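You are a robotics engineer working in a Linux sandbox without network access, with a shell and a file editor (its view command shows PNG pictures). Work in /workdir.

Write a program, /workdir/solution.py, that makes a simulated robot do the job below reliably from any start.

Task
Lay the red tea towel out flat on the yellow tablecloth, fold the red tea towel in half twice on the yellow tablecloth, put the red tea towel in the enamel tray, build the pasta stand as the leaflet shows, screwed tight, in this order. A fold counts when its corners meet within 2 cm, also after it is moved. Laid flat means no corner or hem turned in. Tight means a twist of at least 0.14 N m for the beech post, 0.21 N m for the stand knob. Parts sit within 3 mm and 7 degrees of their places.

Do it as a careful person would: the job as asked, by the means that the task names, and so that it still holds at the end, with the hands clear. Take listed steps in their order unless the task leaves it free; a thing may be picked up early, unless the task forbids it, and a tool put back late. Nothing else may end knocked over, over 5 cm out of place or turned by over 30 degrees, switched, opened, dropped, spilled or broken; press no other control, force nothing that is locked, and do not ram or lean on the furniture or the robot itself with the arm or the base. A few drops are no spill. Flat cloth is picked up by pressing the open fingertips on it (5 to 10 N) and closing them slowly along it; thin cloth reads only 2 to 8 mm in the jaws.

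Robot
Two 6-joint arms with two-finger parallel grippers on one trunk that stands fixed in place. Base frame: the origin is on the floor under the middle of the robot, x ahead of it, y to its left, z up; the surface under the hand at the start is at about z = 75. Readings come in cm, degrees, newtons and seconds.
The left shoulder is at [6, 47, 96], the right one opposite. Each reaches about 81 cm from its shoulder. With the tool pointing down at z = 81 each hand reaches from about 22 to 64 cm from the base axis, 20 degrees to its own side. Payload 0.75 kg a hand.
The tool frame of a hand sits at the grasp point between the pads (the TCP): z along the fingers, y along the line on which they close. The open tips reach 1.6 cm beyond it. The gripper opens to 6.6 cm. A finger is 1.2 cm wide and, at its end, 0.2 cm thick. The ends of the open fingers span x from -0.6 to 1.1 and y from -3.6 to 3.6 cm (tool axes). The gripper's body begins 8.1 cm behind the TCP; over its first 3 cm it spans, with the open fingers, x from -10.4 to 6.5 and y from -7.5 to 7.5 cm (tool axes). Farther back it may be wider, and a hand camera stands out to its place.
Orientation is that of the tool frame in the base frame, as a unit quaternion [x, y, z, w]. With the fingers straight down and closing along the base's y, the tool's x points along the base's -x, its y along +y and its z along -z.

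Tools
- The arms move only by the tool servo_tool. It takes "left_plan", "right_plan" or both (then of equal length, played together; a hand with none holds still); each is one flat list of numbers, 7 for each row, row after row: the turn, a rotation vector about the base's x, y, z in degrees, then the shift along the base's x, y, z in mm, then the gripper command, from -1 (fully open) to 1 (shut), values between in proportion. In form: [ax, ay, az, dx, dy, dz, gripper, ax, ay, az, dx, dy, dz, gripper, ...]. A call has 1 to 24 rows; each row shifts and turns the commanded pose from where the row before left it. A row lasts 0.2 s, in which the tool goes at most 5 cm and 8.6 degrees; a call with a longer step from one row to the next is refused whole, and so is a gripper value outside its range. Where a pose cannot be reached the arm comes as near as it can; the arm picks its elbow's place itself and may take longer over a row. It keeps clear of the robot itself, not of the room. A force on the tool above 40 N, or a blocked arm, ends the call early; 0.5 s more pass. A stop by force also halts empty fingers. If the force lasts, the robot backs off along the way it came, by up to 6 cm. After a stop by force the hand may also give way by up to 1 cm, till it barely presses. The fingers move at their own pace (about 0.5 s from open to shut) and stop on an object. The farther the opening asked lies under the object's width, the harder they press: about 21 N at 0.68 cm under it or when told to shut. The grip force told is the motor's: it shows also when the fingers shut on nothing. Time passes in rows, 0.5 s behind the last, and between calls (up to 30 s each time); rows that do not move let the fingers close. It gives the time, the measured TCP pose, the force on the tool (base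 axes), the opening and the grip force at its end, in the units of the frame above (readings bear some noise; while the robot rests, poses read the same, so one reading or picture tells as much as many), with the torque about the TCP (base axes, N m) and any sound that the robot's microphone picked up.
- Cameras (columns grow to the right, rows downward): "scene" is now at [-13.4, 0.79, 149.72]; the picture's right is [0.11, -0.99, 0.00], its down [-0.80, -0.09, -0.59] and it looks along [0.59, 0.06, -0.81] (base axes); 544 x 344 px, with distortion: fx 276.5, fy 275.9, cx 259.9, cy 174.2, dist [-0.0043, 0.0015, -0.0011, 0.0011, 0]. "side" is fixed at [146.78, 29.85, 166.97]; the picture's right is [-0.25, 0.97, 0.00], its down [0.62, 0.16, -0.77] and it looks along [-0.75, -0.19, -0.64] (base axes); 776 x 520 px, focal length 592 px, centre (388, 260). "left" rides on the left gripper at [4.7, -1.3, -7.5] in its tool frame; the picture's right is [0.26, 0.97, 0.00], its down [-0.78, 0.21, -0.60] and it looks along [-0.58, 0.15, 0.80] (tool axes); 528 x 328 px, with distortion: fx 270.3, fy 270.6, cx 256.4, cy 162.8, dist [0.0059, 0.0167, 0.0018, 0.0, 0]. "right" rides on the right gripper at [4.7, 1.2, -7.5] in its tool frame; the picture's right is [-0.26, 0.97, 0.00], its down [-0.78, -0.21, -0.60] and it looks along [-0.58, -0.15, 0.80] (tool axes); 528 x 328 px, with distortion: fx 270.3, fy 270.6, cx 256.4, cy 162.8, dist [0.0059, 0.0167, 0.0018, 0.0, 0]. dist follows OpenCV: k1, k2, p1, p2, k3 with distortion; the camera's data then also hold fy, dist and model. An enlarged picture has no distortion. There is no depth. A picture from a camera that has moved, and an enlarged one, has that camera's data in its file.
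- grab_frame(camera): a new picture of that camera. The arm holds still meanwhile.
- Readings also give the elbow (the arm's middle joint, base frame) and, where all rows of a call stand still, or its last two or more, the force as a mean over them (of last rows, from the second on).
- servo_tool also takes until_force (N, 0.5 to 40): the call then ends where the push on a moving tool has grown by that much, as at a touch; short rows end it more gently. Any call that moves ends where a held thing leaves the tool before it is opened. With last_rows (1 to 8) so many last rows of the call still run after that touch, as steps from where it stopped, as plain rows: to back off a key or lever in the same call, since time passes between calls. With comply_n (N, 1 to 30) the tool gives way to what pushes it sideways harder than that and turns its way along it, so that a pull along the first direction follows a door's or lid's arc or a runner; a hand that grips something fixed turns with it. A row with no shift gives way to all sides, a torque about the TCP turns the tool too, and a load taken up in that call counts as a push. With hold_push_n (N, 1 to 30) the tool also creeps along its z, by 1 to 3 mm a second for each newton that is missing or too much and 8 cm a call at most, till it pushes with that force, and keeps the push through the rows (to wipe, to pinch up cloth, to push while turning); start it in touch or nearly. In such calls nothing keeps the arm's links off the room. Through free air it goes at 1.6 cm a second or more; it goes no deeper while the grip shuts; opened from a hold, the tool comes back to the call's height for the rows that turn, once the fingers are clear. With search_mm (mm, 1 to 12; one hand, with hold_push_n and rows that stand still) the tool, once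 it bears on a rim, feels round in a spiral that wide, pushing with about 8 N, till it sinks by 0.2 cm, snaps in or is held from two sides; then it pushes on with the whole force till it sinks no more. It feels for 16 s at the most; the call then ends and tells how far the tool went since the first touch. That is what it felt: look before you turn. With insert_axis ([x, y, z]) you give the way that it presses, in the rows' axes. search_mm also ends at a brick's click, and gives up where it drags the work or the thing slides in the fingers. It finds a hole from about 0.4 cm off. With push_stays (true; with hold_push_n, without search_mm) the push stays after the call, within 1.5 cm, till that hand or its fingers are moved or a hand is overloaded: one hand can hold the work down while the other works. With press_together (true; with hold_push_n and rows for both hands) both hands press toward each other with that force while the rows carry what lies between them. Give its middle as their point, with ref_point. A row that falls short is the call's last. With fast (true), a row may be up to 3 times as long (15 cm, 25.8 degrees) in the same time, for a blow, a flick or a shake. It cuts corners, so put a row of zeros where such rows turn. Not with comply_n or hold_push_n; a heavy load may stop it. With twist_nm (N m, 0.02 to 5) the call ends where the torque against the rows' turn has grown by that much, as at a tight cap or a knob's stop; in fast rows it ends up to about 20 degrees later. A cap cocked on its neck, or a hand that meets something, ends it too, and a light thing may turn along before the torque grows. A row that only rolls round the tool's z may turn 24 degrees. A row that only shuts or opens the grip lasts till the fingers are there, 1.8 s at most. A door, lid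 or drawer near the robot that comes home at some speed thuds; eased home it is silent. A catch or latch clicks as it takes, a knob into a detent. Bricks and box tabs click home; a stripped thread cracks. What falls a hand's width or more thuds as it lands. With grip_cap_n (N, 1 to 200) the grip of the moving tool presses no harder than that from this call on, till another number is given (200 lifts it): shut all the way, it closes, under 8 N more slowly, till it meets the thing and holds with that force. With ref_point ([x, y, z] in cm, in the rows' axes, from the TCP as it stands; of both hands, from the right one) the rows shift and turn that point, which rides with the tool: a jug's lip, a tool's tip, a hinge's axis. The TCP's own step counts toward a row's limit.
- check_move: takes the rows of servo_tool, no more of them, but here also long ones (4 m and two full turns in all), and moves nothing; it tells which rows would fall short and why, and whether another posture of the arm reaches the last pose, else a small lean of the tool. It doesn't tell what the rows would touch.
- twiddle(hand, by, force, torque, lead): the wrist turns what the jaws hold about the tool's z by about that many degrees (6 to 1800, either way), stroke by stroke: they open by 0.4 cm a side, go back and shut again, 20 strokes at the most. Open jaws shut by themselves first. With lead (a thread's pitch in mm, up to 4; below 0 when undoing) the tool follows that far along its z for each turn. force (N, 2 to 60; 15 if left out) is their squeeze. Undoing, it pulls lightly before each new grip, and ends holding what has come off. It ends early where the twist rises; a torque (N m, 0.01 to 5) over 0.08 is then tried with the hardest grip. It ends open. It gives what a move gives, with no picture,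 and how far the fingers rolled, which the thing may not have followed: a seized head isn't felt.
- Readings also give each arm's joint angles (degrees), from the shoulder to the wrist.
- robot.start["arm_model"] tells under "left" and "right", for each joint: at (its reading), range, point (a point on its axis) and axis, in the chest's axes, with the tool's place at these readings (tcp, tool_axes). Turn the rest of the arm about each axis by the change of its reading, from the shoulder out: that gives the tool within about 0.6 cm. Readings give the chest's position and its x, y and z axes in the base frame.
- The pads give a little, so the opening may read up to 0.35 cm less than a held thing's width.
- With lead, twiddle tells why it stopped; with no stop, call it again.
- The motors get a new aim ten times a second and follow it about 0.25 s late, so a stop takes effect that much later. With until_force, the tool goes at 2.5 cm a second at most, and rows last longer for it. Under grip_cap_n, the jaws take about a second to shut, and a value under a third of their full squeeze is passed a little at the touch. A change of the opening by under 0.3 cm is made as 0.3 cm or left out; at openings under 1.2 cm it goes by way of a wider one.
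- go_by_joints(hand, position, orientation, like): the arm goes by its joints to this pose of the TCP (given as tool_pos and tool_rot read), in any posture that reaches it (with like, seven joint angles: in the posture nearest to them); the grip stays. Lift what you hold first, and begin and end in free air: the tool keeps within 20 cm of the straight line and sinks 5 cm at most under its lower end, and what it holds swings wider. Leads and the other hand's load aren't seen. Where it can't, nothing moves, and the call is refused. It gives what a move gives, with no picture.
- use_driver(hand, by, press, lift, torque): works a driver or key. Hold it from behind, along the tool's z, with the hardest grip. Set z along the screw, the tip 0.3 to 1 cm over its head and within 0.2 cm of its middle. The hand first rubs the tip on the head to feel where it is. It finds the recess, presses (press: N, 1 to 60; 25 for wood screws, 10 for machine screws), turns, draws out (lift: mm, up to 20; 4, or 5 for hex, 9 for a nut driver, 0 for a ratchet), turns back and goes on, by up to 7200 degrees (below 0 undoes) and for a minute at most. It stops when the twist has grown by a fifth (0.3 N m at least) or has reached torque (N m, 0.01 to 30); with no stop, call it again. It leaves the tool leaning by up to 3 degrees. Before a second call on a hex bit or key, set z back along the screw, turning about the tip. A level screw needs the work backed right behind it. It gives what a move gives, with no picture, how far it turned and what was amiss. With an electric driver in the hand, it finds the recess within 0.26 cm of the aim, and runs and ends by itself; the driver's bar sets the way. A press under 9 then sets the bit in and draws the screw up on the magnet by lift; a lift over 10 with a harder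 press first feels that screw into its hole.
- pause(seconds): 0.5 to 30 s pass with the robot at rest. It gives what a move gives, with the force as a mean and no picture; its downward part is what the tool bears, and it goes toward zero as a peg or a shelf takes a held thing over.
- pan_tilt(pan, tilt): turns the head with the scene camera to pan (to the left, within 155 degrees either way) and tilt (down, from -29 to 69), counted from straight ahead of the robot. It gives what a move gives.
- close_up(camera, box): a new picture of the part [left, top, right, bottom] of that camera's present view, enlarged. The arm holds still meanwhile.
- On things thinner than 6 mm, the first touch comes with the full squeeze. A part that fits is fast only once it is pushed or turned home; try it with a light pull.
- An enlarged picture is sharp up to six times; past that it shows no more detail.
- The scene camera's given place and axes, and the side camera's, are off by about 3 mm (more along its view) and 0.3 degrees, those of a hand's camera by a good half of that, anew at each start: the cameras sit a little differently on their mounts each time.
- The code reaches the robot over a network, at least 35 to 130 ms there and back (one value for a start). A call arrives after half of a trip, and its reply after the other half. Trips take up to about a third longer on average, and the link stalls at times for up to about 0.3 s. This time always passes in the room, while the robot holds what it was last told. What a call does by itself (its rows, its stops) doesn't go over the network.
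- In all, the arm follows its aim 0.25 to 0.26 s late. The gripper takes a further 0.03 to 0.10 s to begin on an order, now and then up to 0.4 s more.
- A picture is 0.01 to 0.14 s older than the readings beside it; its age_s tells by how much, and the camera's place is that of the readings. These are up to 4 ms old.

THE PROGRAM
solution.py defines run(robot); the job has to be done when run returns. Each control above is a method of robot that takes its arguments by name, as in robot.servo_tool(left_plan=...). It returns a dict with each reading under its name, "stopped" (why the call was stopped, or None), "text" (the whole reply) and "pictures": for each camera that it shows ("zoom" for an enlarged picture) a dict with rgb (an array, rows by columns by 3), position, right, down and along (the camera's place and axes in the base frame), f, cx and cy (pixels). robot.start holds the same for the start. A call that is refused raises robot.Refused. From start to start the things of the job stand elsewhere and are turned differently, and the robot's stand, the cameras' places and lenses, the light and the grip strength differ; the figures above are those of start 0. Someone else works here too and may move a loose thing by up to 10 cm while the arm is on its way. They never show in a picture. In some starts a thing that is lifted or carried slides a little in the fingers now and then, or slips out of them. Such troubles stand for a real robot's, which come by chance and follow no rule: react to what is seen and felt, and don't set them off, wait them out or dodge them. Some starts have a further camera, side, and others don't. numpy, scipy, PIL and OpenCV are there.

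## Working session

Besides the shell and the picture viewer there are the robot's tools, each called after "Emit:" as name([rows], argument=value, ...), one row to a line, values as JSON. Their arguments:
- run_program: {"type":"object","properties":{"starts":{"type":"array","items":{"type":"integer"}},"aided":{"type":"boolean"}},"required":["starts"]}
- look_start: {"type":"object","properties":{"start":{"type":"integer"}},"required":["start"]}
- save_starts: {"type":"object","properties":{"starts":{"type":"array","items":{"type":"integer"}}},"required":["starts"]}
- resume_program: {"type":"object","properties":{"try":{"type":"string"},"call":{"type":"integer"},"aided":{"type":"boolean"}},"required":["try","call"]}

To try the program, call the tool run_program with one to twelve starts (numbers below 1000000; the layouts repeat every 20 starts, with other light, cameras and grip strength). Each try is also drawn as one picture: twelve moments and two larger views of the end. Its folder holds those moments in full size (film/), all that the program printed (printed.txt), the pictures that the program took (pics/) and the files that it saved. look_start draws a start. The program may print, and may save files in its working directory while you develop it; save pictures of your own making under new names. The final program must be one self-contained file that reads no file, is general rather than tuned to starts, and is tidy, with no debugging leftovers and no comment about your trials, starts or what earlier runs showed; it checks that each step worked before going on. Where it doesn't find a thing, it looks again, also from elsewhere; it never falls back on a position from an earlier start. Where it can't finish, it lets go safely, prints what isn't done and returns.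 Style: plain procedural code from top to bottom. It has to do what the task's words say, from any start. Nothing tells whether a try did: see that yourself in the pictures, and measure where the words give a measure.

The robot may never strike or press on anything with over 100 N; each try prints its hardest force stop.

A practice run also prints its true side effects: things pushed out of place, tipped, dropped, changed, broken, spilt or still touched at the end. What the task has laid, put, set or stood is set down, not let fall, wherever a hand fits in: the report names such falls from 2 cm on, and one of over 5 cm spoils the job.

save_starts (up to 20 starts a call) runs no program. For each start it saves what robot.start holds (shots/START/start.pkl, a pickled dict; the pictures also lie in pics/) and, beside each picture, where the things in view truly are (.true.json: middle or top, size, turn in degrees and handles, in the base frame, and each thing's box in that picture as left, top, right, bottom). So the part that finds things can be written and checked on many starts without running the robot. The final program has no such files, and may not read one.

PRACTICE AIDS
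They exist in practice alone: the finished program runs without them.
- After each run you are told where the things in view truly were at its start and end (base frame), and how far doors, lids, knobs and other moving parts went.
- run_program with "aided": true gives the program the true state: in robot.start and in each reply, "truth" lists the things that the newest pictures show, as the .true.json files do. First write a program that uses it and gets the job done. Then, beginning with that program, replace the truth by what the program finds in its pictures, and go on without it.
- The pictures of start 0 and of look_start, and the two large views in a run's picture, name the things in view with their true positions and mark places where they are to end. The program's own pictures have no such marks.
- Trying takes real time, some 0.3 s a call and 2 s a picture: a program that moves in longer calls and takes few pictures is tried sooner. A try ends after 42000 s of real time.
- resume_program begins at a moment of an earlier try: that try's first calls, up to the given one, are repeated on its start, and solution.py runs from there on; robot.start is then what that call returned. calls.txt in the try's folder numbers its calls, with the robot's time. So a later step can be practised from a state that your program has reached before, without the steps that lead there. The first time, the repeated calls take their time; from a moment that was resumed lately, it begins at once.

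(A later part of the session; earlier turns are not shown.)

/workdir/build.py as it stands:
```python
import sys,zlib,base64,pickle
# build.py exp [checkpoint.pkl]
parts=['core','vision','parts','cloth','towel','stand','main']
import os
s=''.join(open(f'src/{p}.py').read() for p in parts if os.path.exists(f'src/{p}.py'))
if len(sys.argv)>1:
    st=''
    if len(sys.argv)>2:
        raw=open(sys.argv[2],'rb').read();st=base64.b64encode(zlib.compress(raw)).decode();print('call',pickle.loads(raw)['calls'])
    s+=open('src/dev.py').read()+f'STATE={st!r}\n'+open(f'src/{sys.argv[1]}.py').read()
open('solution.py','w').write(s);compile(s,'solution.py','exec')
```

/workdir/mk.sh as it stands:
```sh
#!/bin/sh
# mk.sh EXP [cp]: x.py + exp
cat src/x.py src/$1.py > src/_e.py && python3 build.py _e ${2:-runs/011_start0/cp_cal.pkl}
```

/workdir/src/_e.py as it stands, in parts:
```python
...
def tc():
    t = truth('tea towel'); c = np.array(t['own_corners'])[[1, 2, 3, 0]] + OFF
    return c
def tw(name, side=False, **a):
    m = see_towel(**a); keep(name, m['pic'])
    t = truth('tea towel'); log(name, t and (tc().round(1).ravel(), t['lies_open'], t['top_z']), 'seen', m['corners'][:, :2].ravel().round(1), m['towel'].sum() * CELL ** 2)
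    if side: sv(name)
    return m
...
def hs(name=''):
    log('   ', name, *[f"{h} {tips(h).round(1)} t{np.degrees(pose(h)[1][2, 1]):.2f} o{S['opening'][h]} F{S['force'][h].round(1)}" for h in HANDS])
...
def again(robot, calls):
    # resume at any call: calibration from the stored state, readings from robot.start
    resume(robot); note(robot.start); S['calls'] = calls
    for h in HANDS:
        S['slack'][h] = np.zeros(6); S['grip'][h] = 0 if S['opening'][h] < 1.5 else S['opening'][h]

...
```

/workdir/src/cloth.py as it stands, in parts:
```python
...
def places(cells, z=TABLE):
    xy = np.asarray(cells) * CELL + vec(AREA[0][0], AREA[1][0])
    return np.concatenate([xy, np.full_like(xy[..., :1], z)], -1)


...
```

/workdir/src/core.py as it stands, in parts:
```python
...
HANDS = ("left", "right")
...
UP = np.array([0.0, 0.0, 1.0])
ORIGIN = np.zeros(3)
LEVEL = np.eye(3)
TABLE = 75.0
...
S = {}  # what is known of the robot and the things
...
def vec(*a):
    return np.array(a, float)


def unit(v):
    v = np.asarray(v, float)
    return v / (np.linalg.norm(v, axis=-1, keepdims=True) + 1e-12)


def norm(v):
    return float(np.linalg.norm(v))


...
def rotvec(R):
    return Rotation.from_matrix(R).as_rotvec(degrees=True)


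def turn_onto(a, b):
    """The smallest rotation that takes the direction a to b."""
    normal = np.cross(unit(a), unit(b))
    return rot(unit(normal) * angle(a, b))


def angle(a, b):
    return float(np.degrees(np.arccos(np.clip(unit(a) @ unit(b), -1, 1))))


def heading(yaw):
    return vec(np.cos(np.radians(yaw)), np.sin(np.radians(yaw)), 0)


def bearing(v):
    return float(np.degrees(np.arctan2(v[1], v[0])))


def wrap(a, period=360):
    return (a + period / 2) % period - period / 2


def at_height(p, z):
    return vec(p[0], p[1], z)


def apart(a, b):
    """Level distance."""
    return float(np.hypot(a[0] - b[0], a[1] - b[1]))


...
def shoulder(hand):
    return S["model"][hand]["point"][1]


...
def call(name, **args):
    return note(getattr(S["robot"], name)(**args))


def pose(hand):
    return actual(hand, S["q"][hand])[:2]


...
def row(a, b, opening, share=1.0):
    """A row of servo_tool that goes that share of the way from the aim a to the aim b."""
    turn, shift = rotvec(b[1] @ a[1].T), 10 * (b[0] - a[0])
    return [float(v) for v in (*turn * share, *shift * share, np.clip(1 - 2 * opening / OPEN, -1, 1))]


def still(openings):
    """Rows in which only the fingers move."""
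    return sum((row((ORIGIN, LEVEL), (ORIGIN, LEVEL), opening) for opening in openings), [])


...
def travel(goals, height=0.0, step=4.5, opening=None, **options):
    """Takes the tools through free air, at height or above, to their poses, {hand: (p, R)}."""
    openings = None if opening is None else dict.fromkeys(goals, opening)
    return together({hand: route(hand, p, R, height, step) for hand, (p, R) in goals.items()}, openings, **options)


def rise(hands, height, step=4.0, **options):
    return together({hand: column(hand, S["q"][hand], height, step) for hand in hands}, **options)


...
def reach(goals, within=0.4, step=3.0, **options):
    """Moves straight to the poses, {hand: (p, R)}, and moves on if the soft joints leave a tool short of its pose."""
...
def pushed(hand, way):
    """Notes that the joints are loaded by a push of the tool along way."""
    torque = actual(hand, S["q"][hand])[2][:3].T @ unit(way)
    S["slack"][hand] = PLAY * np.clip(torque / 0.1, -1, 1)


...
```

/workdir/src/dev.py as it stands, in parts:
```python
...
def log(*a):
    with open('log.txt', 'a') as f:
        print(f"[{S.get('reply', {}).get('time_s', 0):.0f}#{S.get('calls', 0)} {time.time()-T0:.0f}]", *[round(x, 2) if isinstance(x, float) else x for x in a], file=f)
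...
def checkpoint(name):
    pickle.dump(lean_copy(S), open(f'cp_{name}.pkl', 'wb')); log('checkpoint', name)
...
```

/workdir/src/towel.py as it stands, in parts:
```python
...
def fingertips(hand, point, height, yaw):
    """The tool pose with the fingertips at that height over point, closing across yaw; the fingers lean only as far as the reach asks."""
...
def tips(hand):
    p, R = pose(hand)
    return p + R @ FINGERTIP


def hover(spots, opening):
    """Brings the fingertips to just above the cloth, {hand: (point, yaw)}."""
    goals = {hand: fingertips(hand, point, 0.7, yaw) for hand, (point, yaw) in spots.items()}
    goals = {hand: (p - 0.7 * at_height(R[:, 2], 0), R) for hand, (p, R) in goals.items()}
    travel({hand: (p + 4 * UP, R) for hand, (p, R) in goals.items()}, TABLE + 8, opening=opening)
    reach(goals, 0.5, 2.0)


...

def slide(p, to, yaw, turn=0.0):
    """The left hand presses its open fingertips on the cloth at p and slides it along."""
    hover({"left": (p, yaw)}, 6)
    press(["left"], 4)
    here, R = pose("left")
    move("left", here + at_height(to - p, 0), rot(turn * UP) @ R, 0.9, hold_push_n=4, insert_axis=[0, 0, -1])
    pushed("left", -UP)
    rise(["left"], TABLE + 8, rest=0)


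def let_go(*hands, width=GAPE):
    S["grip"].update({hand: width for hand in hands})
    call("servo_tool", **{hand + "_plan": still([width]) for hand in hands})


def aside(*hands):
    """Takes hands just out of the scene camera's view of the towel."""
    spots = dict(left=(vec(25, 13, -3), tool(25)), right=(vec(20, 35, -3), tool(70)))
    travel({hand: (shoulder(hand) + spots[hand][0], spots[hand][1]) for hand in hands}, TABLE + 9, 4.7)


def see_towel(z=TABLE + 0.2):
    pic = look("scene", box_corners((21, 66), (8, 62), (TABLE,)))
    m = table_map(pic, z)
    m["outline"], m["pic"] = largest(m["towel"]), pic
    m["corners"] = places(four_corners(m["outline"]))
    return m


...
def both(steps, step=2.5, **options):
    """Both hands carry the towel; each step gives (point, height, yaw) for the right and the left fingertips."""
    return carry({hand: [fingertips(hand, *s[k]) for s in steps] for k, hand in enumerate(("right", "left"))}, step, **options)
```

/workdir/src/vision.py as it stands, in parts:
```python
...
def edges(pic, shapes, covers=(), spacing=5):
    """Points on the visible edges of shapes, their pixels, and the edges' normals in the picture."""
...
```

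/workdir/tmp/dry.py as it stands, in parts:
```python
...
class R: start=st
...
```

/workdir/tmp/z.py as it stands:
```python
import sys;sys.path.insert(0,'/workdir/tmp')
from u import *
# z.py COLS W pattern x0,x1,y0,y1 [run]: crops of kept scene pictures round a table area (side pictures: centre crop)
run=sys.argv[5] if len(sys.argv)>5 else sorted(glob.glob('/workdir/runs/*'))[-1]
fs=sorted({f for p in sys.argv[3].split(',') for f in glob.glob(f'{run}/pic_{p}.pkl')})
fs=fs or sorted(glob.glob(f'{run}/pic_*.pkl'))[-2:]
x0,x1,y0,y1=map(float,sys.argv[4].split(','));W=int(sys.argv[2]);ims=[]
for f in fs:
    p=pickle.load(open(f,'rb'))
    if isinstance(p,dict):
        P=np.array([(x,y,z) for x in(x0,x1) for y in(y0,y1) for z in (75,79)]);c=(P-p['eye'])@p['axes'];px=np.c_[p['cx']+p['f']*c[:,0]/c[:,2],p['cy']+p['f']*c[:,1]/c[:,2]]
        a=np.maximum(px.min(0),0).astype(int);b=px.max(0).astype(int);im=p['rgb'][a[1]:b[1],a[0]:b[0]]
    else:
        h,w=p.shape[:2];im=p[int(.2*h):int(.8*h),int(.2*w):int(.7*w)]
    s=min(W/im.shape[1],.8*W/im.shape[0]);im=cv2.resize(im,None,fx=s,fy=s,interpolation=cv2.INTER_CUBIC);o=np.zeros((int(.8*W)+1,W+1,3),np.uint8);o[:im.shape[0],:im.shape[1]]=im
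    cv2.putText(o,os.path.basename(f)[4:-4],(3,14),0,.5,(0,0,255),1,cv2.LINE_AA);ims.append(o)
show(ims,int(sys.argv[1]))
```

View /workdir/tmp/a.png

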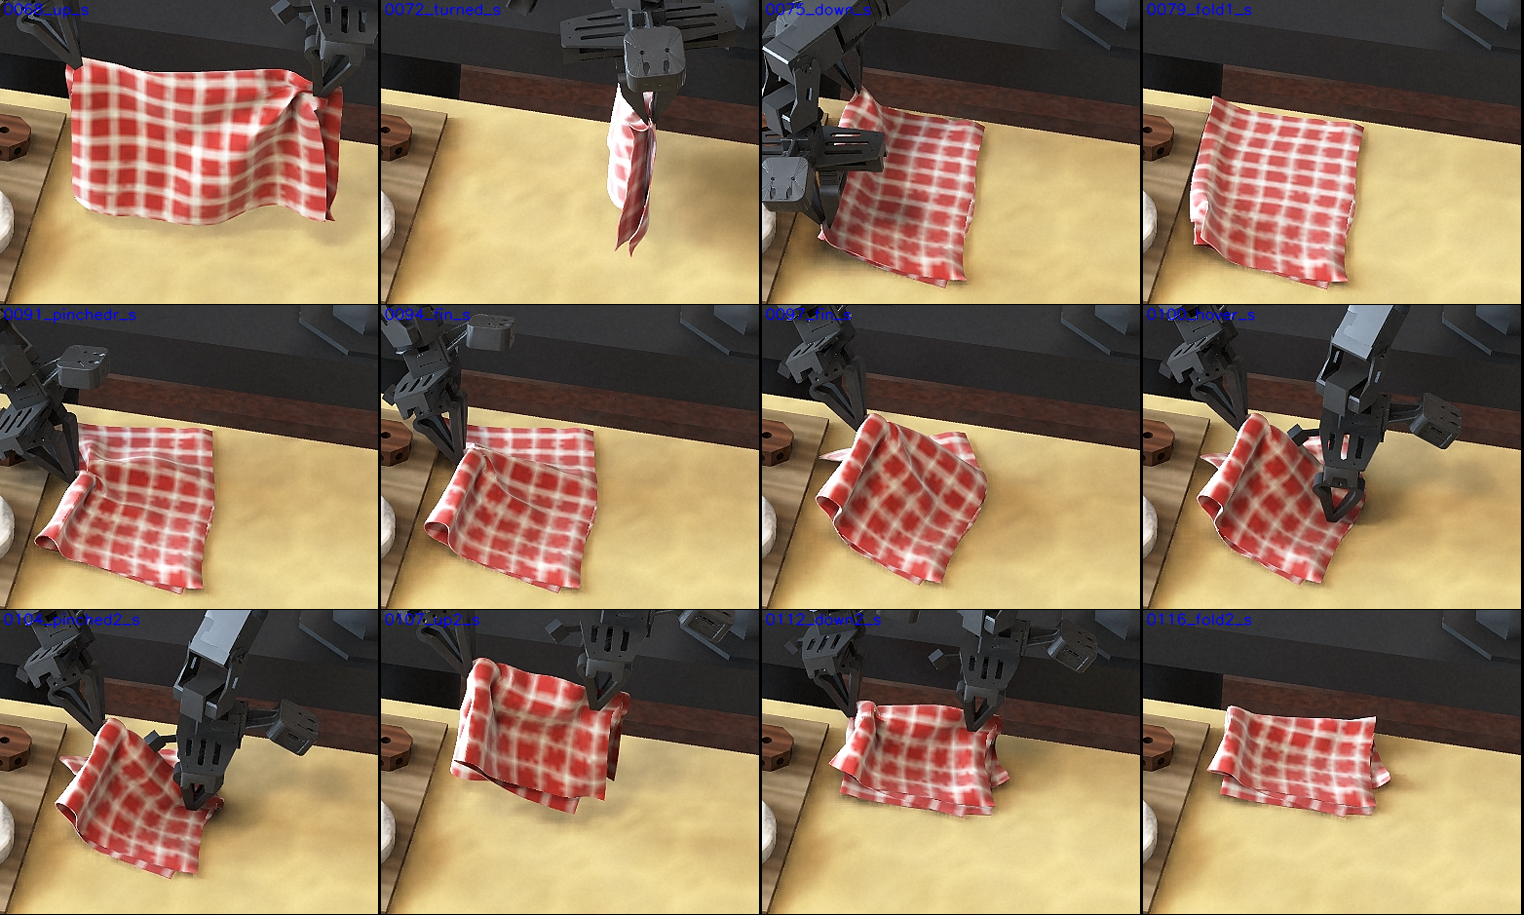

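View /workdir/tmp/m.png

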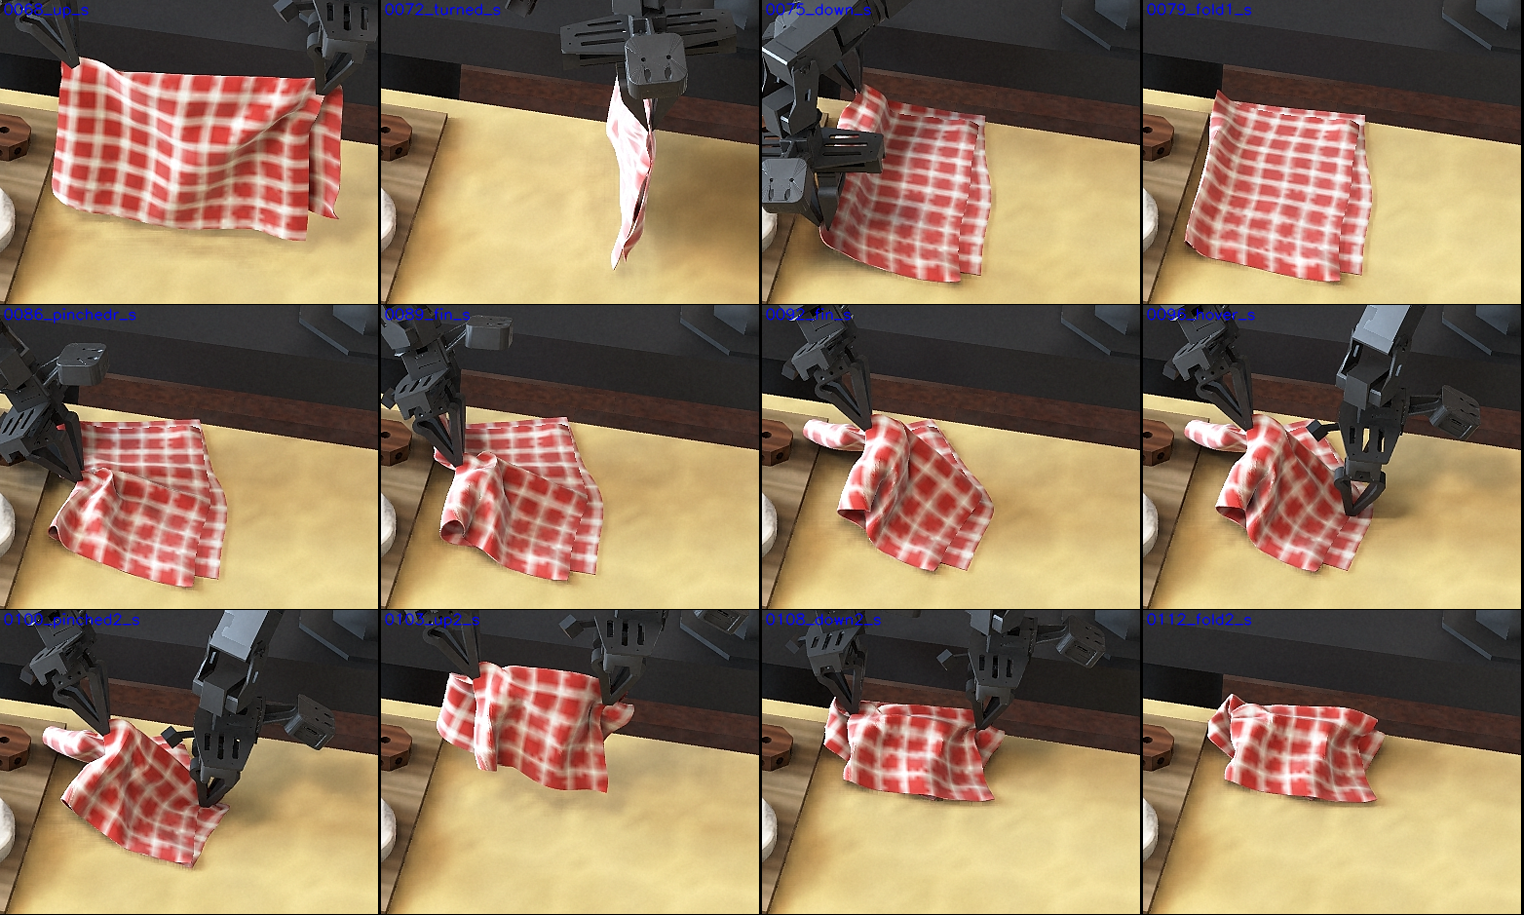

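```bash
cd /workdir
cat tmp/dry.py; python3 - <<'E'
s=open('src/towel.py').read()
a=s.index('def hover(');b=s.index('def slide(')
s=s[:a]+'''def hover(goals, opening):
    """Brings the fingertips to just above the cloth, {hand: the pose 0.7 cm over it}."""
    goals = {hand: (p - 0.7 * at_height(R[:, 2], 0), R) for hand, (p, R) in goals.items()}
    travel({hand: (p + 4 * UP, R) for hand, (p, R) in goals.items()}, TABLE + 8, opening=opening)
    reach(goals, 0.5, 2.0)


def bear(plans, push, **options):
    """Plays rows, {hand: rows}, while the fingertips keep up a push on the cloth."""
    stopped = call("servo_tool", **{hand + "_plan": rows for hand, rows in plans.items()}, hold_push_n=push, insert_axis=[0, 0, -1], **options)["stopped"]
    hs('bear')
    for hand in plans:
        pushed(hand, -UP)
    return not stopped


def press(slopes, push):
    """Presses the open fingertips on the cloth, and turns each hand till its closing line has its slope, {hand: degrees}."""
    for k in range(4):
        lines = {hand: pose(hand)[1][:, 1] for hand in slopes}
        turns = {hand: turn_onto(y, unit(at_height(y, 0)) + np.radians(slopes[hand]) * UP) for hand, y in lines.items()}
        if k and all(norm(rotvec(turns[hand])) < 0.4 and S["force"][hand][2] > 0.7 * push for hand in slopes):
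            break
        bear({hand: row((ORIGIN, LEVEL), (ORIGIN, turn), S["grip"][hand]) + still([S["grip"][hand]] * (2 if k else 4))
              for hand, turn in turns.items()}, push, push_stays=True)


def close_along(drifts, push):
    """Shuts the pressed fingers slowly; each hand goes along by its drift for each cm that they shut."""
    for _ in range(3):
        start = max(S["opening"][hand] for hand in drifts)
        openings = [start, *np.arange(start - 0.55, 1.2, -0.55), 0]
        if bear({hand: sum((row((ORIGIN, LEVEL), ((a - max(b, 0.6)) * drift, LEVEL), b) for a, b in zip(openings, openings[1:])), []) + still([0])
                 for hand, drift in drifts.items()}, push):
            break
    S["grip"].update(dict.fromkeys(drifts, 0))
    return min(S["opening"][hand] for hand in drifts) > 0.08


def gather(edges, layers=1, bite=5.4, gap=0.9):
    """Takes the cloth by its edge, {hand: (point, the way inward)}: one finger pins it, and the other sweeps the edge up to that."""
    goals, slopes = {}, {}
    for hand, (point, inward) in edges.items():
        out = bearing(point - shoulder(hand)) + 50 * (hand == "left")
        goals[hand] = fingertips(hand, point + (bite - gap) / 2 * inward, 0.7, out + wrap(bearing(inward) + 90 - out, 180))
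        slopes[hand] = (0.8 * layers - 0.3) * np.sign(goals[hand][1][:, 1] @ inward)
    hover(goals, bite + gap)
    press(slopes, 7)
    return close_along({hand: inward / 2 for hand, (_, inward) in edges.items()}, 7)


'''+s[b:]
open('src/towel.py','w').write(s)
E
cat > src/e19.py <<'E'

def fold1(drop=4.5, short=5.8):
    c = tc(); v = unit(at_height(c[2] - c[1], 0)); u = np.cross(v, UP); yaw = bearing(v)
    a, b = c[1] - 37.7 * u + 1.2 * v, c[2] - 37.7 * u - 1.5 * v
    if not gather(dict(right=(a, u), left=(b, u)), 1, 5.2, 0.6): return hs('empty'), tw('empty', 1)
    hs('pinched'); tw('pinched', 1)
    r, l = tips('right'), tips('left'); span = apart(r, l) + 0.5; inset = (r - c[1]) @ v
    def bar(x, y, h, a): return (vec(x, y, 0), h, max(a, 8)), (vec(x, y, 0) + span * heading(a), h, a)
    if not both([((r, 2, yaw), (l, 2, yaw)), bar(33, 15, 14, 90), bar(34, 15, 28, 90), bar(32, 17, 36, 85)], 3.5): return hs('lost')
    X = 26
    if not both([bar(30, 21, 36, 60), bar(27.5, 25, 36, 30), bar(X, 27, 36, 10), bar(X, 28.5, 36, 0)], 3): return hs('lost')
    call('pause', seconds=1); hs('turned'); tw('turned', 1)
    both([bar(X, 29, 34, 0)], 1)
    both([bar(X, y, h, 0) for y, h in ((27, 32), (24, 29), (20, 24.5), (16, 19.5), (13, 15), (12, 13))], 4.8); hs('half'); tw('half', 1); checkpoint('half')
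    t = tc(); w = unit(at_height(t[2] - t[1], 0)); n = np.cross(UP, w); o = t[1] + inset * w
    def over(d, h): p = o - d * n; return bar(p[0], p[1], h, bearing(w))
    both([over(15, 11.5), over(11, 9), over(8, 6.8), over(short, drop)], 2); both([over(short, drop)], 1); hs('over'); tw('over', 1)
    let_go(*HANDS); rise(HANDS, TABLE + 10); aside(*HANDS); tw('fold1', 1); checkpoint('fold1')
    return True
def fold2(drop=4.5, short=6.0):
    t = tc(); m = see_towel(); out = places(m['outline'])
    u = unit(at_height(t[2] + t[3] - t[1] - t[0], 0)); v = np.cross(UP, u); yaw = bearing(v)
    o = (t[0] + t[1]) / 2; side = (out[abs((out - o) @ u - 4) < 2] - o) @ v
    a, b = o + (side.min() + 2.8) * v, o - 1.5 * v
    a, b = (p + (((out[abs((out - p) @ v) < 1] - p) @ u).min() - 0.2) * u for p in (a, b)); log(a, b)
    if not gather(dict(right=(a, u), left=(b, u)), 2): return hs('empty')
    hs('pinched2'); tw('pinched2', 1)
    r, l = tips('right'), tips('left'); span = apart(r, l) + 0.4; inset = (o - l) @ v
    def bar(x, y, h, a=90): return (vec(x, y, 0), h, a), (vec(x, y, 0) + span * heading(a), h, a)
    Y = 16
    if not both([((r, 2, yaw), (l, 2, yaw)), bar(33, Y, 12), bar(32, Y, 21), bar(25, Y, 26)], 3): return hs('lost')
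    call('pause', seconds=0.7); hs('hang2'); tw('hang2', 1)
    both([bar(25, Y, 24)], 1)
    both([bar(x, Y, h) for x, h in ((28, 22), (32, 18.5), (36.5, 14), (41, 9.5), (42, 8.5))], 4.8); hs('half2'); tw('half2', 1); checkpoint('half2')
    t = tc(); k = (t[2] + t[3]) / 2; m = see_towel(); out = places(m['outline'])
    near = out[(out[:, 0] < k[0] + 2) & (out[:, 1] < k[1] - 2) & (out[:, 1] > k[1] - 15)]; a = 90 - np.degrees(np.arctan(np.polyfit(near[:, 1], near[:, 0], 1)[0])); log('a', a)
    a = np.clip(a, 82, 98); w = heading(a); n = heading(a - 90); o = k - (inset + span) * w
    def over(d, h): p = o + d * n; return bar(p[0], p[1], h, a)
    both([over(12, 8), over(9, 6.8), over(short, drop)], 2); both([over(short, drop)], 1); hs('over2'); tw('over2', 1)
    let_go(*HANDS); rise(HANDS, TABLE + 10); aside(*HANDS); tw('fold2', 1); checkpoint('fold2')
def run(robot):
    again(robot, 51); tw('flat')
    fold1() is True and fold2()
E
./mk.sh e19 runs/019_start0/cp_laid.pkl; cat tmp/d1.py
```

```text
# dry run of solution.py against a kinematic stand-in (reach check only)
import sys,pickle,numpy as np,os
os.chdir('/tmp');ns={};exec(compile(open('/workdir/solution.py').read(),'s','exec'),ns)
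st=pickle.load(open('/workdir/shots/0/start.pkl','rb'))
class R: start=st
ns['setup'](R);ns['mount_cameras'](st);globals().update(ns)
def follow_(ways,openings=None,rest=1,free=True,**o):
    for h,w in ways.items():
        w=np.array([S['q'][h],*w]);S['q'][h]=w[-1]
        print(h,len(w),'maxstep',abs(np.diff(w,axis=0)).max(0).round(0),'lo',w.min(0).round(0),'hi',w.max(0).round(0),tips(h).round(1))
    return dict(stopped=None)
ns['follow']=follow_
call 39
exec(open('/workdir/tmp/dry.py').read())
yaw=90;r=vec(39,14.2,0);l=vec(39,39,0);span=24.8
swing('right',*fingertips('right',r,.8,78));swing('left',*fingertips('left',l,.8,90))
print(angle(pose('right')[1][:,2],-UP))
both([((r, 2, yaw - 12), (l, 2, yaw)), ((r, 19, yaw), (l, 19, yaw))], 3)
print(angle(pose('right')[1][:,2],-UP))
def bar(x, y, h, a, lean): return held(vec(x, y, 0), h, a, lean, 76), held(vec(x, y + 1.5 * np.sin(np.radians(lean)) ** 2 * (1 - a / 90), 0) + span * heading(a), h + 0.8 * (lean / 70) ** 2, a, 12 * (1 - a / 90), 90)
def go(*steps, step=2.5): return carry({hand: [s[k] for s in steps] for k, hand in enumerate(('right', 'left'))}, step)
for b in (bar(33, 18, 20, 60, 45), bar(28, 23, 20, 30, 55), bar(25.3, 29, 19, 0, 70),bar(25.3, 29, 17, 0, 70),bar(25.3, 28, 15, 0, 66), bar(25.3, 25.5, 12.5, 0, 58), bar(25.3, 21, 7.8, 0, 45), bar(25.3, 17, 4.2, 0, 33), bar(25.3, 14.8, 2.5, 0, 28)): go(b)
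```

```bash
cd /workdir && cat > tmp/d1.py <<'E'
exec(open('/workdir/tmp/dry.py').read())
yaw=90;r=vec(29,14.7,0);l=vec(29,39.5,0);span=25.2
travel(dict(right=fingertips('right',r,.8,90),left=fingertips('left',l,.8,90)))
def bar(x, y, h, a): return (vec(x, y, 0), h, max(a, 8)), (vec(x, y, 0) + span * heading(a), h, a)
X=26
for b in [bar(33, 15, 14, 90), bar(34, 15, 28, 90), bar(32, 17, 36, 85),bar(30, 21, 36, 60), bar(27.5, 25, 36, 30), bar(X, 27, 36, 10), bar(X, 28.5, 36, 0),bar(X, 29, 34, 0)]+[bar(X, y, h, 0) for y, h in ((27, 32), (24, 29), (20, 24.5), (16, 19.5), (13, 15), (12, 13),(16,11.5),(20,9),(25,4.5))]:
    both([b]);print('   lean',[round(angle(pose(h)[1][:,2],-UP)) for h in HANDS])
E
python3 tmp/d1.py
```

```text
right 11 maxstep [1. 3. 1. 1. 4. 8.] lo [ 54.  29.  45.   0.  51. -29.] hi [67. 63. 55. 12. 96. 54.] [29.  14.7 75.8]
left 11 maxstep [ 1.  3.  7.  0. 10.  9.] lo [17.  1. 89.  0. 25. 29.] hi [ 29.  10. 144.   0.  91. 107.] [29.  39.5 75.8]
right 7 maxstep [0. 3. 2. 2. 1. 1.] lo [ 67.  52.  43.  -0.  51. -29.] hi [ 67.  63.  46.  12.  56. -23.] [33. 15. 89.]
left 7 maxstep [1. 4. 3. 0. 6. 1.] lo [ 13.  -7. 129.   0.  25. 103.] hi [ 17.  10. 144.   0.  58. 107.] [33.  40.2 89. ]
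   lean [0, 30]
right 7 maxstep [0. 3. 2. 0. 1. 0.] lo [ 66.  39.  43.  -0.  52. -24.] hi [ 67.  52.  46.  -0.  56. -23.] [ 34.  15. 103.]
left 7 maxstep [0. 2. 4. 0. 5. 0.] lo [ 13. -13. 107.   0.  58. 103.] hi [ 13.  -7. 129.   0.  86. 103.] [ 34.   40.2 103. ]
   lean [0, 44]
right 5 maxstep [1. 1. 1. 0. 2. 2.] lo [ 66.  35.  43.  -0.  46. -24.] hi [ 68.  39.  45.   0.  52. -17.] [ 32.  17. 111.]
left 5 maxstep [1. 1. 4. 0. 4. 2.] lo [  9. -14.  91.   0.  86.  94.] hi [ 13. -13. 107.   0. 101. 103.] [ 34.2  42.1 111. ]
   lean [0, 56]
right 5 maxstep [1. 1. 0. 1. 3. 7.] lo [ 68.  35.  42.  -0.  36. -17.] hi [70. 38. 43.  1. 46. 10.] [ 30.  21. 111.]
left 5 maxstep [1. 4. 5. 0. 1. 7.] lo [  6. -13.  73.   0. 101.  66.] hi [  9.   4.  91.   0. 103.  94.] [ 42.6  42.8 111. ]
   lean [0, 64]
right 6 maxstep [1. 1. 0. 1. 3. 8.] lo [70. 38. 42.  0. 22. 10.] hi [73. 42. 42.  2. 36. 43.] [ 27.5  25.  111. ]
left 6 maxstep [1. 4. 7. 0. 2. 5.] lo [  6.   4.  47.   0. 103.  42.] hi [ 12.  22.  73.   0. 111.  66.] [ 49.3  37.6 111. ]
   lean [0, 74]
right 5 maxstep [0. 1. 1. 1. 3. 6.] lo [73. 42. 42.  1. 10. 43.] hi [75. 45. 43.  3. 22. 63.] [ 26.  27. 111.]
left 5 maxstep [2. 1. 1. 0. 1. 3.] lo [ 12.  22.  43.  -0. 107.  29.] hi [ 19.  25.  47.   0. 111.  42.] [ 50.8  31.4 111. ]
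   lean [6, 82]
right 3 maxstep [0. 3. 6. 0. 3. 2.] lo [75. 45. 32.  1. 10. 63.] hi [75. 51. 43.  2. 15. 66.] [ 26.   28.5 111. ]
left 3 maxstep [2. 0. 1. 0. 2. 3.] lo [ 19.  24.  43.   0. 102.  22.] hi [ 22.  25.  44.   0. 107.  29.] [ 51.2  28.5 111. ]
   lean [10, 82]
right 2 maxstep [0. 1. 1. 0. 3. 0.] lo [75. 51. 32.  1. 13. 66.] hi [75. 52. 33.  2. 15. 66.] [ 26.  29. 109.]
left 2 maxstep [1. 2. 0. 0. 2. 1.] lo [ 22.  24.  44.   0. 102.  22.] hi [ 22.  26.  44.   0. 104.  22.] [ 51.2  29.  109. ]
   lean [6, 82]
right 3 maxstep [0. 3. 5. 0. 3. 0.] lo [75. 47. 33.  1. 13. 66.] hi [75. 52. 41.  2. 18. 66.] [ 26.  27. 107.]
left 3 maxstep [1. 1. 1. 0. 0. 1.] lo [ 22.  26.  44.   0. 104.  22.] hi [ 24.  29.  44.   0. 104.  24.] [ 51.2  27.  107. ]
   lean [4, 74]
right 3 maxstep [0. 2. 2. 0. 8. 0.] lo [74. 44. 41.  1. 18. 66.] hi [75. 47. 43.  1. 33. 66.] [ 26.  24. 104.]
left 3 maxstep [2. 2. 1. 0. 1. 2.] lo [ 24.  29.  43.   0. 103.  24.] hi [ 27.  33.  44.   0. 104.  27.] [ 51.2  24.  104. ]
   lean [2, 60]
right 4 maxstep [0. 1. 1. 0. 6. 0.] lo [73. 44. 43.  0. 33. 65.] hi [74. 44. 44.  1. 49. 66.] [26.  20.  99.5]
left 4 maxstep [1. 1. 1. 0. 2. 1.] lo [27. 33. 43.  0. 96. 27.] hi [ 31.  36.  45.   0. 103.  31.] [51.2 20.  99.5]
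   lean [2, 44]
right 4 maxstep [0. 1. 1. 0. 4. 0.] lo [72. 44. 43.  0. 49. 64.] hi [73. 45. 44.  0. 61. 65.] [26.  16.  94.5]
left 4 maxstep [1. 2. 1. 0. 2. 1.] lo [31. 36. 45.  0. 91. 31.] hi [34. 42. 46.  0. 96. 34.] [51.2 16.  94.5]
   lean [2, 30]
right 4 maxstep [0. 1. 1. 0. 2. 0.] lo [71. 45. 44.  0. 61. 63.] hi [72. 47. 46.  0. 67. 64.] [26. 13. 90.]
left 4 maxstep [1. 2. 1. 0. 1. 1.] lo [34. 42. 43.  0. 87. 34.] hi [37. 47. 45.  0. 91. 37.] [51.2 13.  90. ]
   lean [2, 20]
right 2 maxstep [0. 2. 1. 0. 3. 0.] lo [71. 47. 45.  0. 67. 63.] hi [71. 49. 46.  0. 70. 63.] [26. 12. 88.]
left 2 maxstep [1. 2. 1. 0. 2. 1.] lo [37. 47. 43.  0. 86. 37.] hi [38. 50. 43.  0. 87. 37.] [51.2 12.  88. ]
   lean [2, 16]
right 3 maxstep [1. 2. 2. 0. 5. 1.] lo [71. 49. 42.  0. 60. 63.] hi [72. 53. 45.  0. 70. 64.] [26.  16.  86.5]
left 3 maxstep [2. 3. 6. 0. 3. 2.] lo [34. 45. 43.  0. 81. 34.] hi [38. 50. 54.  0. 86. 37.] [51.2 16.  86.5]
   lean [0, 24]
right 3 maxstep [0. 2. 1. 0. 7. 0.] lo [72. 53. 42.  0. 46. 64.] hi [73. 57. 43.  0. 60. 65.] [26. 20. 84.]
left 3 maxstep [2. 2. 6. 0. 4. 2.] lo [31. 41. 54.  0. 73. 31.] hi [34. 45. 66.  0. 81. 34.] [51.2 20.  84. ]
   lean [0, 34]
right 4 maxstep [0. 4. 2. 0. 9. 0.] lo [73. 57. 42.  0. 22. 65.] hi [74. 66. 44.  1. 46. 66.] [26.  25.  79.5]
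left 4 maxstep [2. 1. 4. 0. 4. 2.] lo [26. 40. 66.  0. 62. 26.] hi [31. 41. 77.  0. 73. 31.] [51.2 25.  79.5]
   lean [0, 50]
```

Emit:
resume_program(try="022_start0", call=51, aided=true)

```text
start 0: the program ran to its end; ended at 115 s after 11 calls; force stops 0; side effects: towel tray was pushed out of place; pasta towel is still touched; picture: runs/034_start0/film.png
truly, at the start (base frame, cm): red tea towel middle [46.5, 27.4, 76.0], its own corners [[29.7, 34.5, 75.1], [28.4, 21.3, 75.1], [63.8, 21.8, 75.1], [61.5, 36.3, 75.1]], 51% lying open; yellow tablecloth top [58.6, 16.1, 75.0], turned -90.0 degrees; towel tray top [39.6, 48.6, 75.4], turned -75.0 degrees; marble foot middle [50.1, 3.1, 77.6], turned -90.0 degrees; walnut hub middle [34.6, 5.1, 77.0], turned -90.0 degrees; brass washer middle [49.1, -12.9, 76.9], turned -90.0 degrees; drying rod middle [36.1, -2.4, 77.1], turned -90.0 degrees; drying rod middle [36.1, -6.2, 77.1], turned -90.0 degrees; drying rod middle [36.1, -10.0, 77.1], turned -90.0 degrees; drying rod middle [36.1, -13.8, 77.1], turned -90.0 degrees; drying rod middle [36.1, -17.6, 77.1], turned -90.0 degrees; drying rod middle [36.1, -21.4, 77.1], turned -90.0 degrees; drying rod middle [36.1, -25.2, 77.1], turned -90.0 degrees; drying rod middle [36.1, -29.0, 77.1], turned -90.0 degrees; beech post middle [55.6, -17.8, 77.7], turned 0.0 degrees; stand knob middle [49.1, -20.9, 77.4], turned -90.0 degrees
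truly, at the end (base frame, cm): red tea towel middle [42.7, 26.8, 75.1], its own corners [[27.6, 41.1, 75.3], [23.6, 14.0, 75.1], [61.4, 12.9, 75.1], [60.7, 40.8, 75.1]], 98% lying open; yellow tablecloth top [58.6, 16.1, 75.0], turned -90.0 degrees; towel tray top [40.0, 62.4, 75.4], turned -90.0 degrees; marble foot middle [50.1, 3.1, 77.6], turned -90.0 degrees; walnut hub middle [34.6, 5.1, 77.0], turned -90.0 degrees; brass washer middle [49.1, -12.9, 76.9], turned -90.0 degrees; drying rod middle [36.1, -2.4, 77.1], turned -90.0 degrees; drying rod middle [36.1, -6.2, 77.1], turned -90.0 degrees; drying rod middle [36.1, -10.0, 77.1], turned -90.0 degrees; drying rod middle [36.1, -13.8, 77.1], turned -90.0 degrees; drying rod middle [36.1, -17.6, 77.1], turned -90.0 degrees; drying rod middle [36.1, -21.4, 77.1], turned -90.0 degrees; drying rod middle [36.1, -25.2, 77.1], turned -90.0 degrees; drying rod middle [36.1, -29.0, 77.1], turned -90.0 degrees; beech post middle [55.6, -17.8, 77.7], turned 0.0 degrees; stand knob middle [49.1, -20.9, 77.4], turned -90.0 degrees
```

```bash
cd /workdir; r=$(ls -d runs/* | tail -1); cut -c1-200 $r/log.txt; cat $r/printed.txt | tail; python3 tmp/z.py 4 380 '*_s' 0,0,0,0
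```

```text
[100#52 2] flat (array([24.2, 13.8, 75.1, 61.9, 12.8, 75.1, 61.4, 40.8, 75.1, 24.6, 41.4, 75.9]), 1.0, 76.5) seen [61.  40.8 25.2 40.8 24.6 14.  61.6 13. ] 1010.04
[109#57 34]     bear left [26.5 38.5 75.6] t-1.65 o5.94 F[ 2.5 -0.6  0.9] right [26.6 13.  75.3] t-0.22 o5.76 F[ 0.1 -0.6 11.3]
[111#58 41]     bear left [26.  38.5 75. ] t-0.33 o5.94 F[-1.5  0.   3.2] right [26.6 13.  75.3] t-0.62 o5.76 F[ 1.6  3.5 10.8]
[112#59 50]     bear left [26.  38.5 75. ] t-0.43 o5.9 F[-3.2  2.4 11.7] right [26.6 13.  75.3] t-0.68 o5.76 F[ 2.6  5.3 10. ]
[115#60 69]     bear left [28.4 38.5 75. ] t-0.17 o0.25 F[-7.   0.5  9.4] right [27.6 13.4 75.3] t-0.27 o0.0 F[-10.6 -14.6   8.7]
[115#60 69]     empty left [28.4 38.5 75. ] t-0.17 o0.25 F[-7.   0.5  9.4] right [27.6 13.4 75.3] t-0.27 o0.0 F[-10.6 -14.6   8.7]
[115#61 70] empty (array([24. , 14.2, 75.1, 61.8, 13.2, 75.1, 61.1, 41. , 75.1, 28. , 41.4, 75.3]), 0.98, 76.8) seen [60.8 41.  29.6 38.2 24.4 14.4 61.4 13.2] 856.04
```

View /workdir/tmp/m.png

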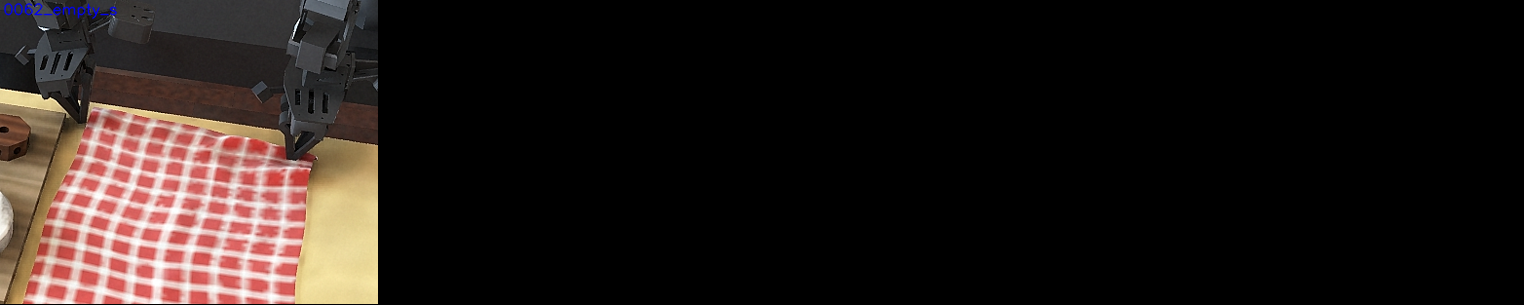

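```bash
cd /workdir && sed -i 's|a, b = c\[1\] - 37.7 \* u + 1.2 \* v, c\[2\] - 37.7 \* u - 1.5 \* v|a, b = c[0] + 1.3 * v, c[3] - 0.5 * u - 1.7 * v|; s|inset = (r - c\[1\]) @ v|inset = (r - c[0]) @ v|' src/e19.py && ./mk.sh e19 runs/019_start0/cp_laid.pkl
```

```text
call 39
```

Emit:
resume_program(try="022_start0", call=51, aided=true)

```text
start 0: the program ran to its end; ended at 175 s after 56 calls; force stops 0; side effects: towel tray was pushed out of place; picture: runs/035_start0/film.png
truly, at the start (base frame, cm): red tea towel middle [46.5, 27.4, 76.0], its own corners [[29.7, 34.5, 75.1], [28.4, 21.3, 75.1], [63.8, 21.8, 75.1], [61.5, 36.3, 75.1]], 51% lying open; yellow tablecloth top [58.6, 16.1, 75.0], turned -90.0 degrees; towel tray top [39.6, 48.6, 75.4], turned -75.0 degrees; marble foot middle [50.1, 3.1, 77.6], turned -90.0 degrees; walnut hub middle [34.6, 5.1, 77.0], turned -90.0 degrees; brass washer middle [49.1, -12.9, 76.9], turned -90.0 degrees; drying rod middle [36.1, -2.4, 77.1], turned -90.0 degrees; drying rod middle [36.1, -6.2, 77.1], turned -90.0 degrees; drying rod middle [36.1, -10.0, 77.1], turned -90.0 degrees; drying rod middle [36.1, -13.8, 77.1], turned -90.0 degrees; drying rod middle [36.1, -17.6, 77.1], turned -90.0 degrees; drying rod middle [36.1, -21.4, 77.1], turned -90.0 degrees; drying rod middle [36.1, -25.2, 77.1], turned -90.0 degrees; drying rod middle [36.1, -29.0, 77.1], turned -90.0 degrees; beech post middle [55.6, -17.8, 77.7], turned 0.0 degrees; stand knob middle [49.1, -20.9, 77.4], turned -90.0 degrees
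truly, at the end (base frame, cm): red tea towel middle [33.8, 19.6, 76.6], its own corners [[27.7, 24.1, 75.1], [30.4, 24.0, 76.7], [30.4, 27.3, 75.5], [23.1, 28.8, 75.1]], 30% lying open; yellow tablecloth top [58.6, 16.1, 75.0], turned -90.0 degrees; towel tray top [40.0, 62.4, 75.4], turned -90.0 degrees; marble foot middle [50.1, 3.1, 77.6], turned -90.0 degrees; walnut hub middle [34.6, 5.1, 77.0], turned -90.0 degrees; brass washer middle [49.1, -12.9, 76.9], turned -90.0 degrees; drying rod middle [36.1, -2.4, 77.1], turned -90.0 degrees; drying rod middle [36.1, -6.2, 77.1], turned -90.0 degrees; drying rod middle [36.1, -10.0, 77.1], turned -90.0 degrees; drying rod middle [36.1, -13.8, 77.1], turned -90.0 degrees; drying rod middle [36.1, -17.6, 77.1], turned -90.0 degrees; drying rod middle [36.1, -21.4, 77.1], turned -90.0 degrees; drying rod middle [36.1, -25.2, 77.1], turned -90.0 degrees; drying rod middle [36.1, -29.0, 77.1], turned -90.0 degrees; beech post middle [55.6, -17.8, 77.7], turned 0.0 degrees; stand knob middle [49.1, -20.9, 77.4], turned -90.0 degrees
```

```bash
cd /workdir; r=$(ls -d runs/* | tail -1); cut -c1-200 $r/log.txt; cat $r/printed.txt | tail; python3 tmp/z.py 4 380 '*_s' 0,0,0,0
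```

```text
[100#52 1] flat (array([24.2, 13.8, 75.1, 61.9, 12.8, 75.1, 61.4, 40.8, 75.1, 24.6, 41.4, 75.9]), 1.0, 76.5) seen [61.  40.8 25.2 40.8 24.6 14.  61.6 13. ] 1010.04
[109#57 25]     bear left [26.7 39.6 75.5] t-1.53 o5.94 F[ 2.6 -0.3  0.6] right [26.4 15.2 75.5] t-0.22 o5.72 F[-0.3  0.4  9.2]
[111#58 30]     bear left [26.3 39.6 75. ] t-0.32 o5.94 F[-2.6 -0.1  4.5] right [26.5 15.2 75.4] t-0.51 o5.72 F[ 2.2  7.1 13.3]
[112#59 35]     bear left [26.3 39.6 75. ] t-0.36 o5.9 F[-3.2  1.1 10.8] right [26.4 15.2 75.4] t-0.58 o5.72 F[ 3.3 10.4 10.5]
[115#60 51]     bear left [28.7 39.6 75. ] t-0.30 o1.22 F[-5.7  0.8  9.7] right [28.3 15.3 75.5] t-0.40 o0.65 F[ -7.6 -11.5   9.9]
[115#60 51]     pinched left [28.7 39.6 75. ] t-0.30 o1.22 F[-5.7  0.8  9.7] right [28.3 15.3 75.5] t-0.40 o0.65 F[ -7.6 -11.5   9.9]
[115#61 52] pinched (array([28. , 14.6, 75.1, 61.6, 13. , 75.1, 61.2, 40.8, 75.1, 28.9, 39.6, 77.3]), 0.94, 77.3) seen [28.2 16.4 61.2 13.  60.8 40.8 30.2 39.4] 800.84
[125#65 97]     turned left [ 51.5  28.2 109.5] t-3.14 o0.22 F[10.  -3.9  5.8] right [ 26.4  28.6 111.2] t51.81 o0.22 F[ -1.9 -13.6  -3.2]
[125#66 98] turned (array([ 25.9,  28.8, 110.8,  22.6,  29. ,  76.9,  49.1,  30.2,  75.1,  52.9,  28.4, 111.5]), 0.08, 111.7) seen [36.6 39.8 24.  30.  25.4 28.8 36.4 37.2] 32.36
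[130#69 134]     half left [50.5 12.5 87.5] t-0.41 o0.22 F[-7.5  6.8 -0.4] right [25.9 11.9 87.7] t14.13 o0.22 F[-0.1  1.9  1.5]
[130#70 135] half (array([25.3, 12. , 87.5, 27.3, 29.4, 75.2, 49.9, 30.4, 75.1, 51.9, 12.6, 89.4]), 0.51, 89.4) seen [49.6 30.4 28.  29.6 25.6 16.  50.8 17.8] 277.56
[130#71 136] checkpoint half
[134#73 159]     over left [53.5 24.9 79.7] t-0.35 o0.22 F[-7.3  3.9  0.6] right [28.7 23.9 79.6] t38.77 o0.22 F[ -4.4 -13.3   3. ]
[134#74 161] over (array([28.1, 24. , 79.3, 27.3, 29.4, 75.2, 49.8, 30.6, 75.1, 54.9, 25. , 81.6]), 0.44, 81.6) seen [53.2 12.2 55.8 25.2 33.2 32.2 28.2 21. ] 213.32
[142#79 185] fold1 (array([28.8, 27.4, 76.4, 27.2, 29.8, 75.2, 49.8, 30.6, 75.1, 55. , 27.8, 76.1]), 0.47, 78.0) seen [55.  27.6 28.4 30.2 27.4 14.8 53.8 12. ] 450.64
[142#80 186] checkpoint fold1
[142#81 187] [26.42 16.21 75.8 ] [28.01 27.1  75.8 ]
[149#84 204]     bear left [30.4 27.1 75. ] t-1.44 o6.23 F[-0.4  0.9  8.9] right [28.8 16.4 75.5] t-1.83 o6.34 F[2.1 2.6 5.9]
[150#85 211]     bear left [30.4 27.2 75. ] t-1.42 o6.23 F[-1.2  0.8 13.5] right [28.8 16.5 75.5] t-1.84 o6.34 F[ 0.9 -0.4  6.2]
[152#86 216]     bear left [30.3 27.2 75.1] t-1.33 o6.26 F[ 0.4 -0.4 10.5] right [28.8 16.6 75.5] t-1.35 o6.34 F[-2.5 -7.8  8.3]
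[154#87 230]     bear left [32.6 27.3 75.1] t-0.74 o0.58 F[-6.6  2.6  9.8] right [30.8 17.1 75.6] t-0.94 o0.47 F[ -7.9 -11.7   9.6]
[154#87 230]     pinched2 left [32.6 27.3 75.1] t-0.74 o0.58 F[-6.6  2.6  9.8] right [30.8 17.1 75.6] t-0.94 o0.47 F[ -7.9 -11.7   9.6]
[154#88 231] pinched2 (array([32.9, 26. , 77.9, 32.2, 28.4, 76.7, 49.8, 30.6, 75.1, 54.2, 27.2, 76. ]), 0.39, 78.9) seen [42.8 17.8 53.8 11.6 54.4 27.  41.8 28.8] 136.48
[160#91 253]     hang2 left [ 25.9  26.2 101.2] t-0.59 o0.29 F[ 4.1 -3.6  1. ] right [25.9 16.2 99.5] t-9.96 o0.47 F[ 4.2 12.6  1.8]
[160#92 253] hang2 (array([ 25.9,  25.6, 104.2,  25.9,  27.8, 102.3,  24.2,  31.4,  77.4,  27.2,  27.2,  77.2]), 0.1, 104.3) seen [26.8 12.2 48.8 26.6 45.2 43.  25.6 31.2] 401.0
[164#95 270]     half2 left [41.5 27.2 82.9] t0.80 o0.29 F[-5.   2.6  1.2] right [41.6 15.4 83.3] t-18.15 o0.47 F[-5.4 -9.6  1.8]
[164#96 271] half2 (array([41.4, 26.6, 85.9, 41.4, 28.8, 84. , 23.5, 29. , 75.1, 28.1, 24.4, 75.1]), 0.36, 86.1) seen [29.4  9.6 51.6 20.6 46.6 32.8 23.6 28.8] 399.0
[164#97 272] checkpoint half2
[164#98 273] a 103.26
[168#100 286]     over2 left [32.  26.1 79.5] t-0.05 o0.29 F[1.4 0.  1.3] right [33.4 15.4 79.5] t-14.04 o0.47 F[ -5.7 -12.5   0.2]
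[168#101 287] over2 (array([32. , 25.4, 82.6, 31.7, 27.6, 80.7, 23.5, 29. , 75.1, 28. , 24.4, 75.1]), 0.27, 82.7) seen [30.4 10.2 41.6 18.6 39.  27.4 23.6 28.6] 203.72
[175#106 304] fold2 (array([30.8, 24.2, 76.7, 30.8, 27.6, 75.5, 23.5, 29. , 75.1, 28.1, 24.4, 75.1]), 0.3, 80.7) seen [29.4 10.4 42.6 14.8 39.4 31.4 23.6 28.8] 303.08
[175#107 305] checkpoint fold2
```

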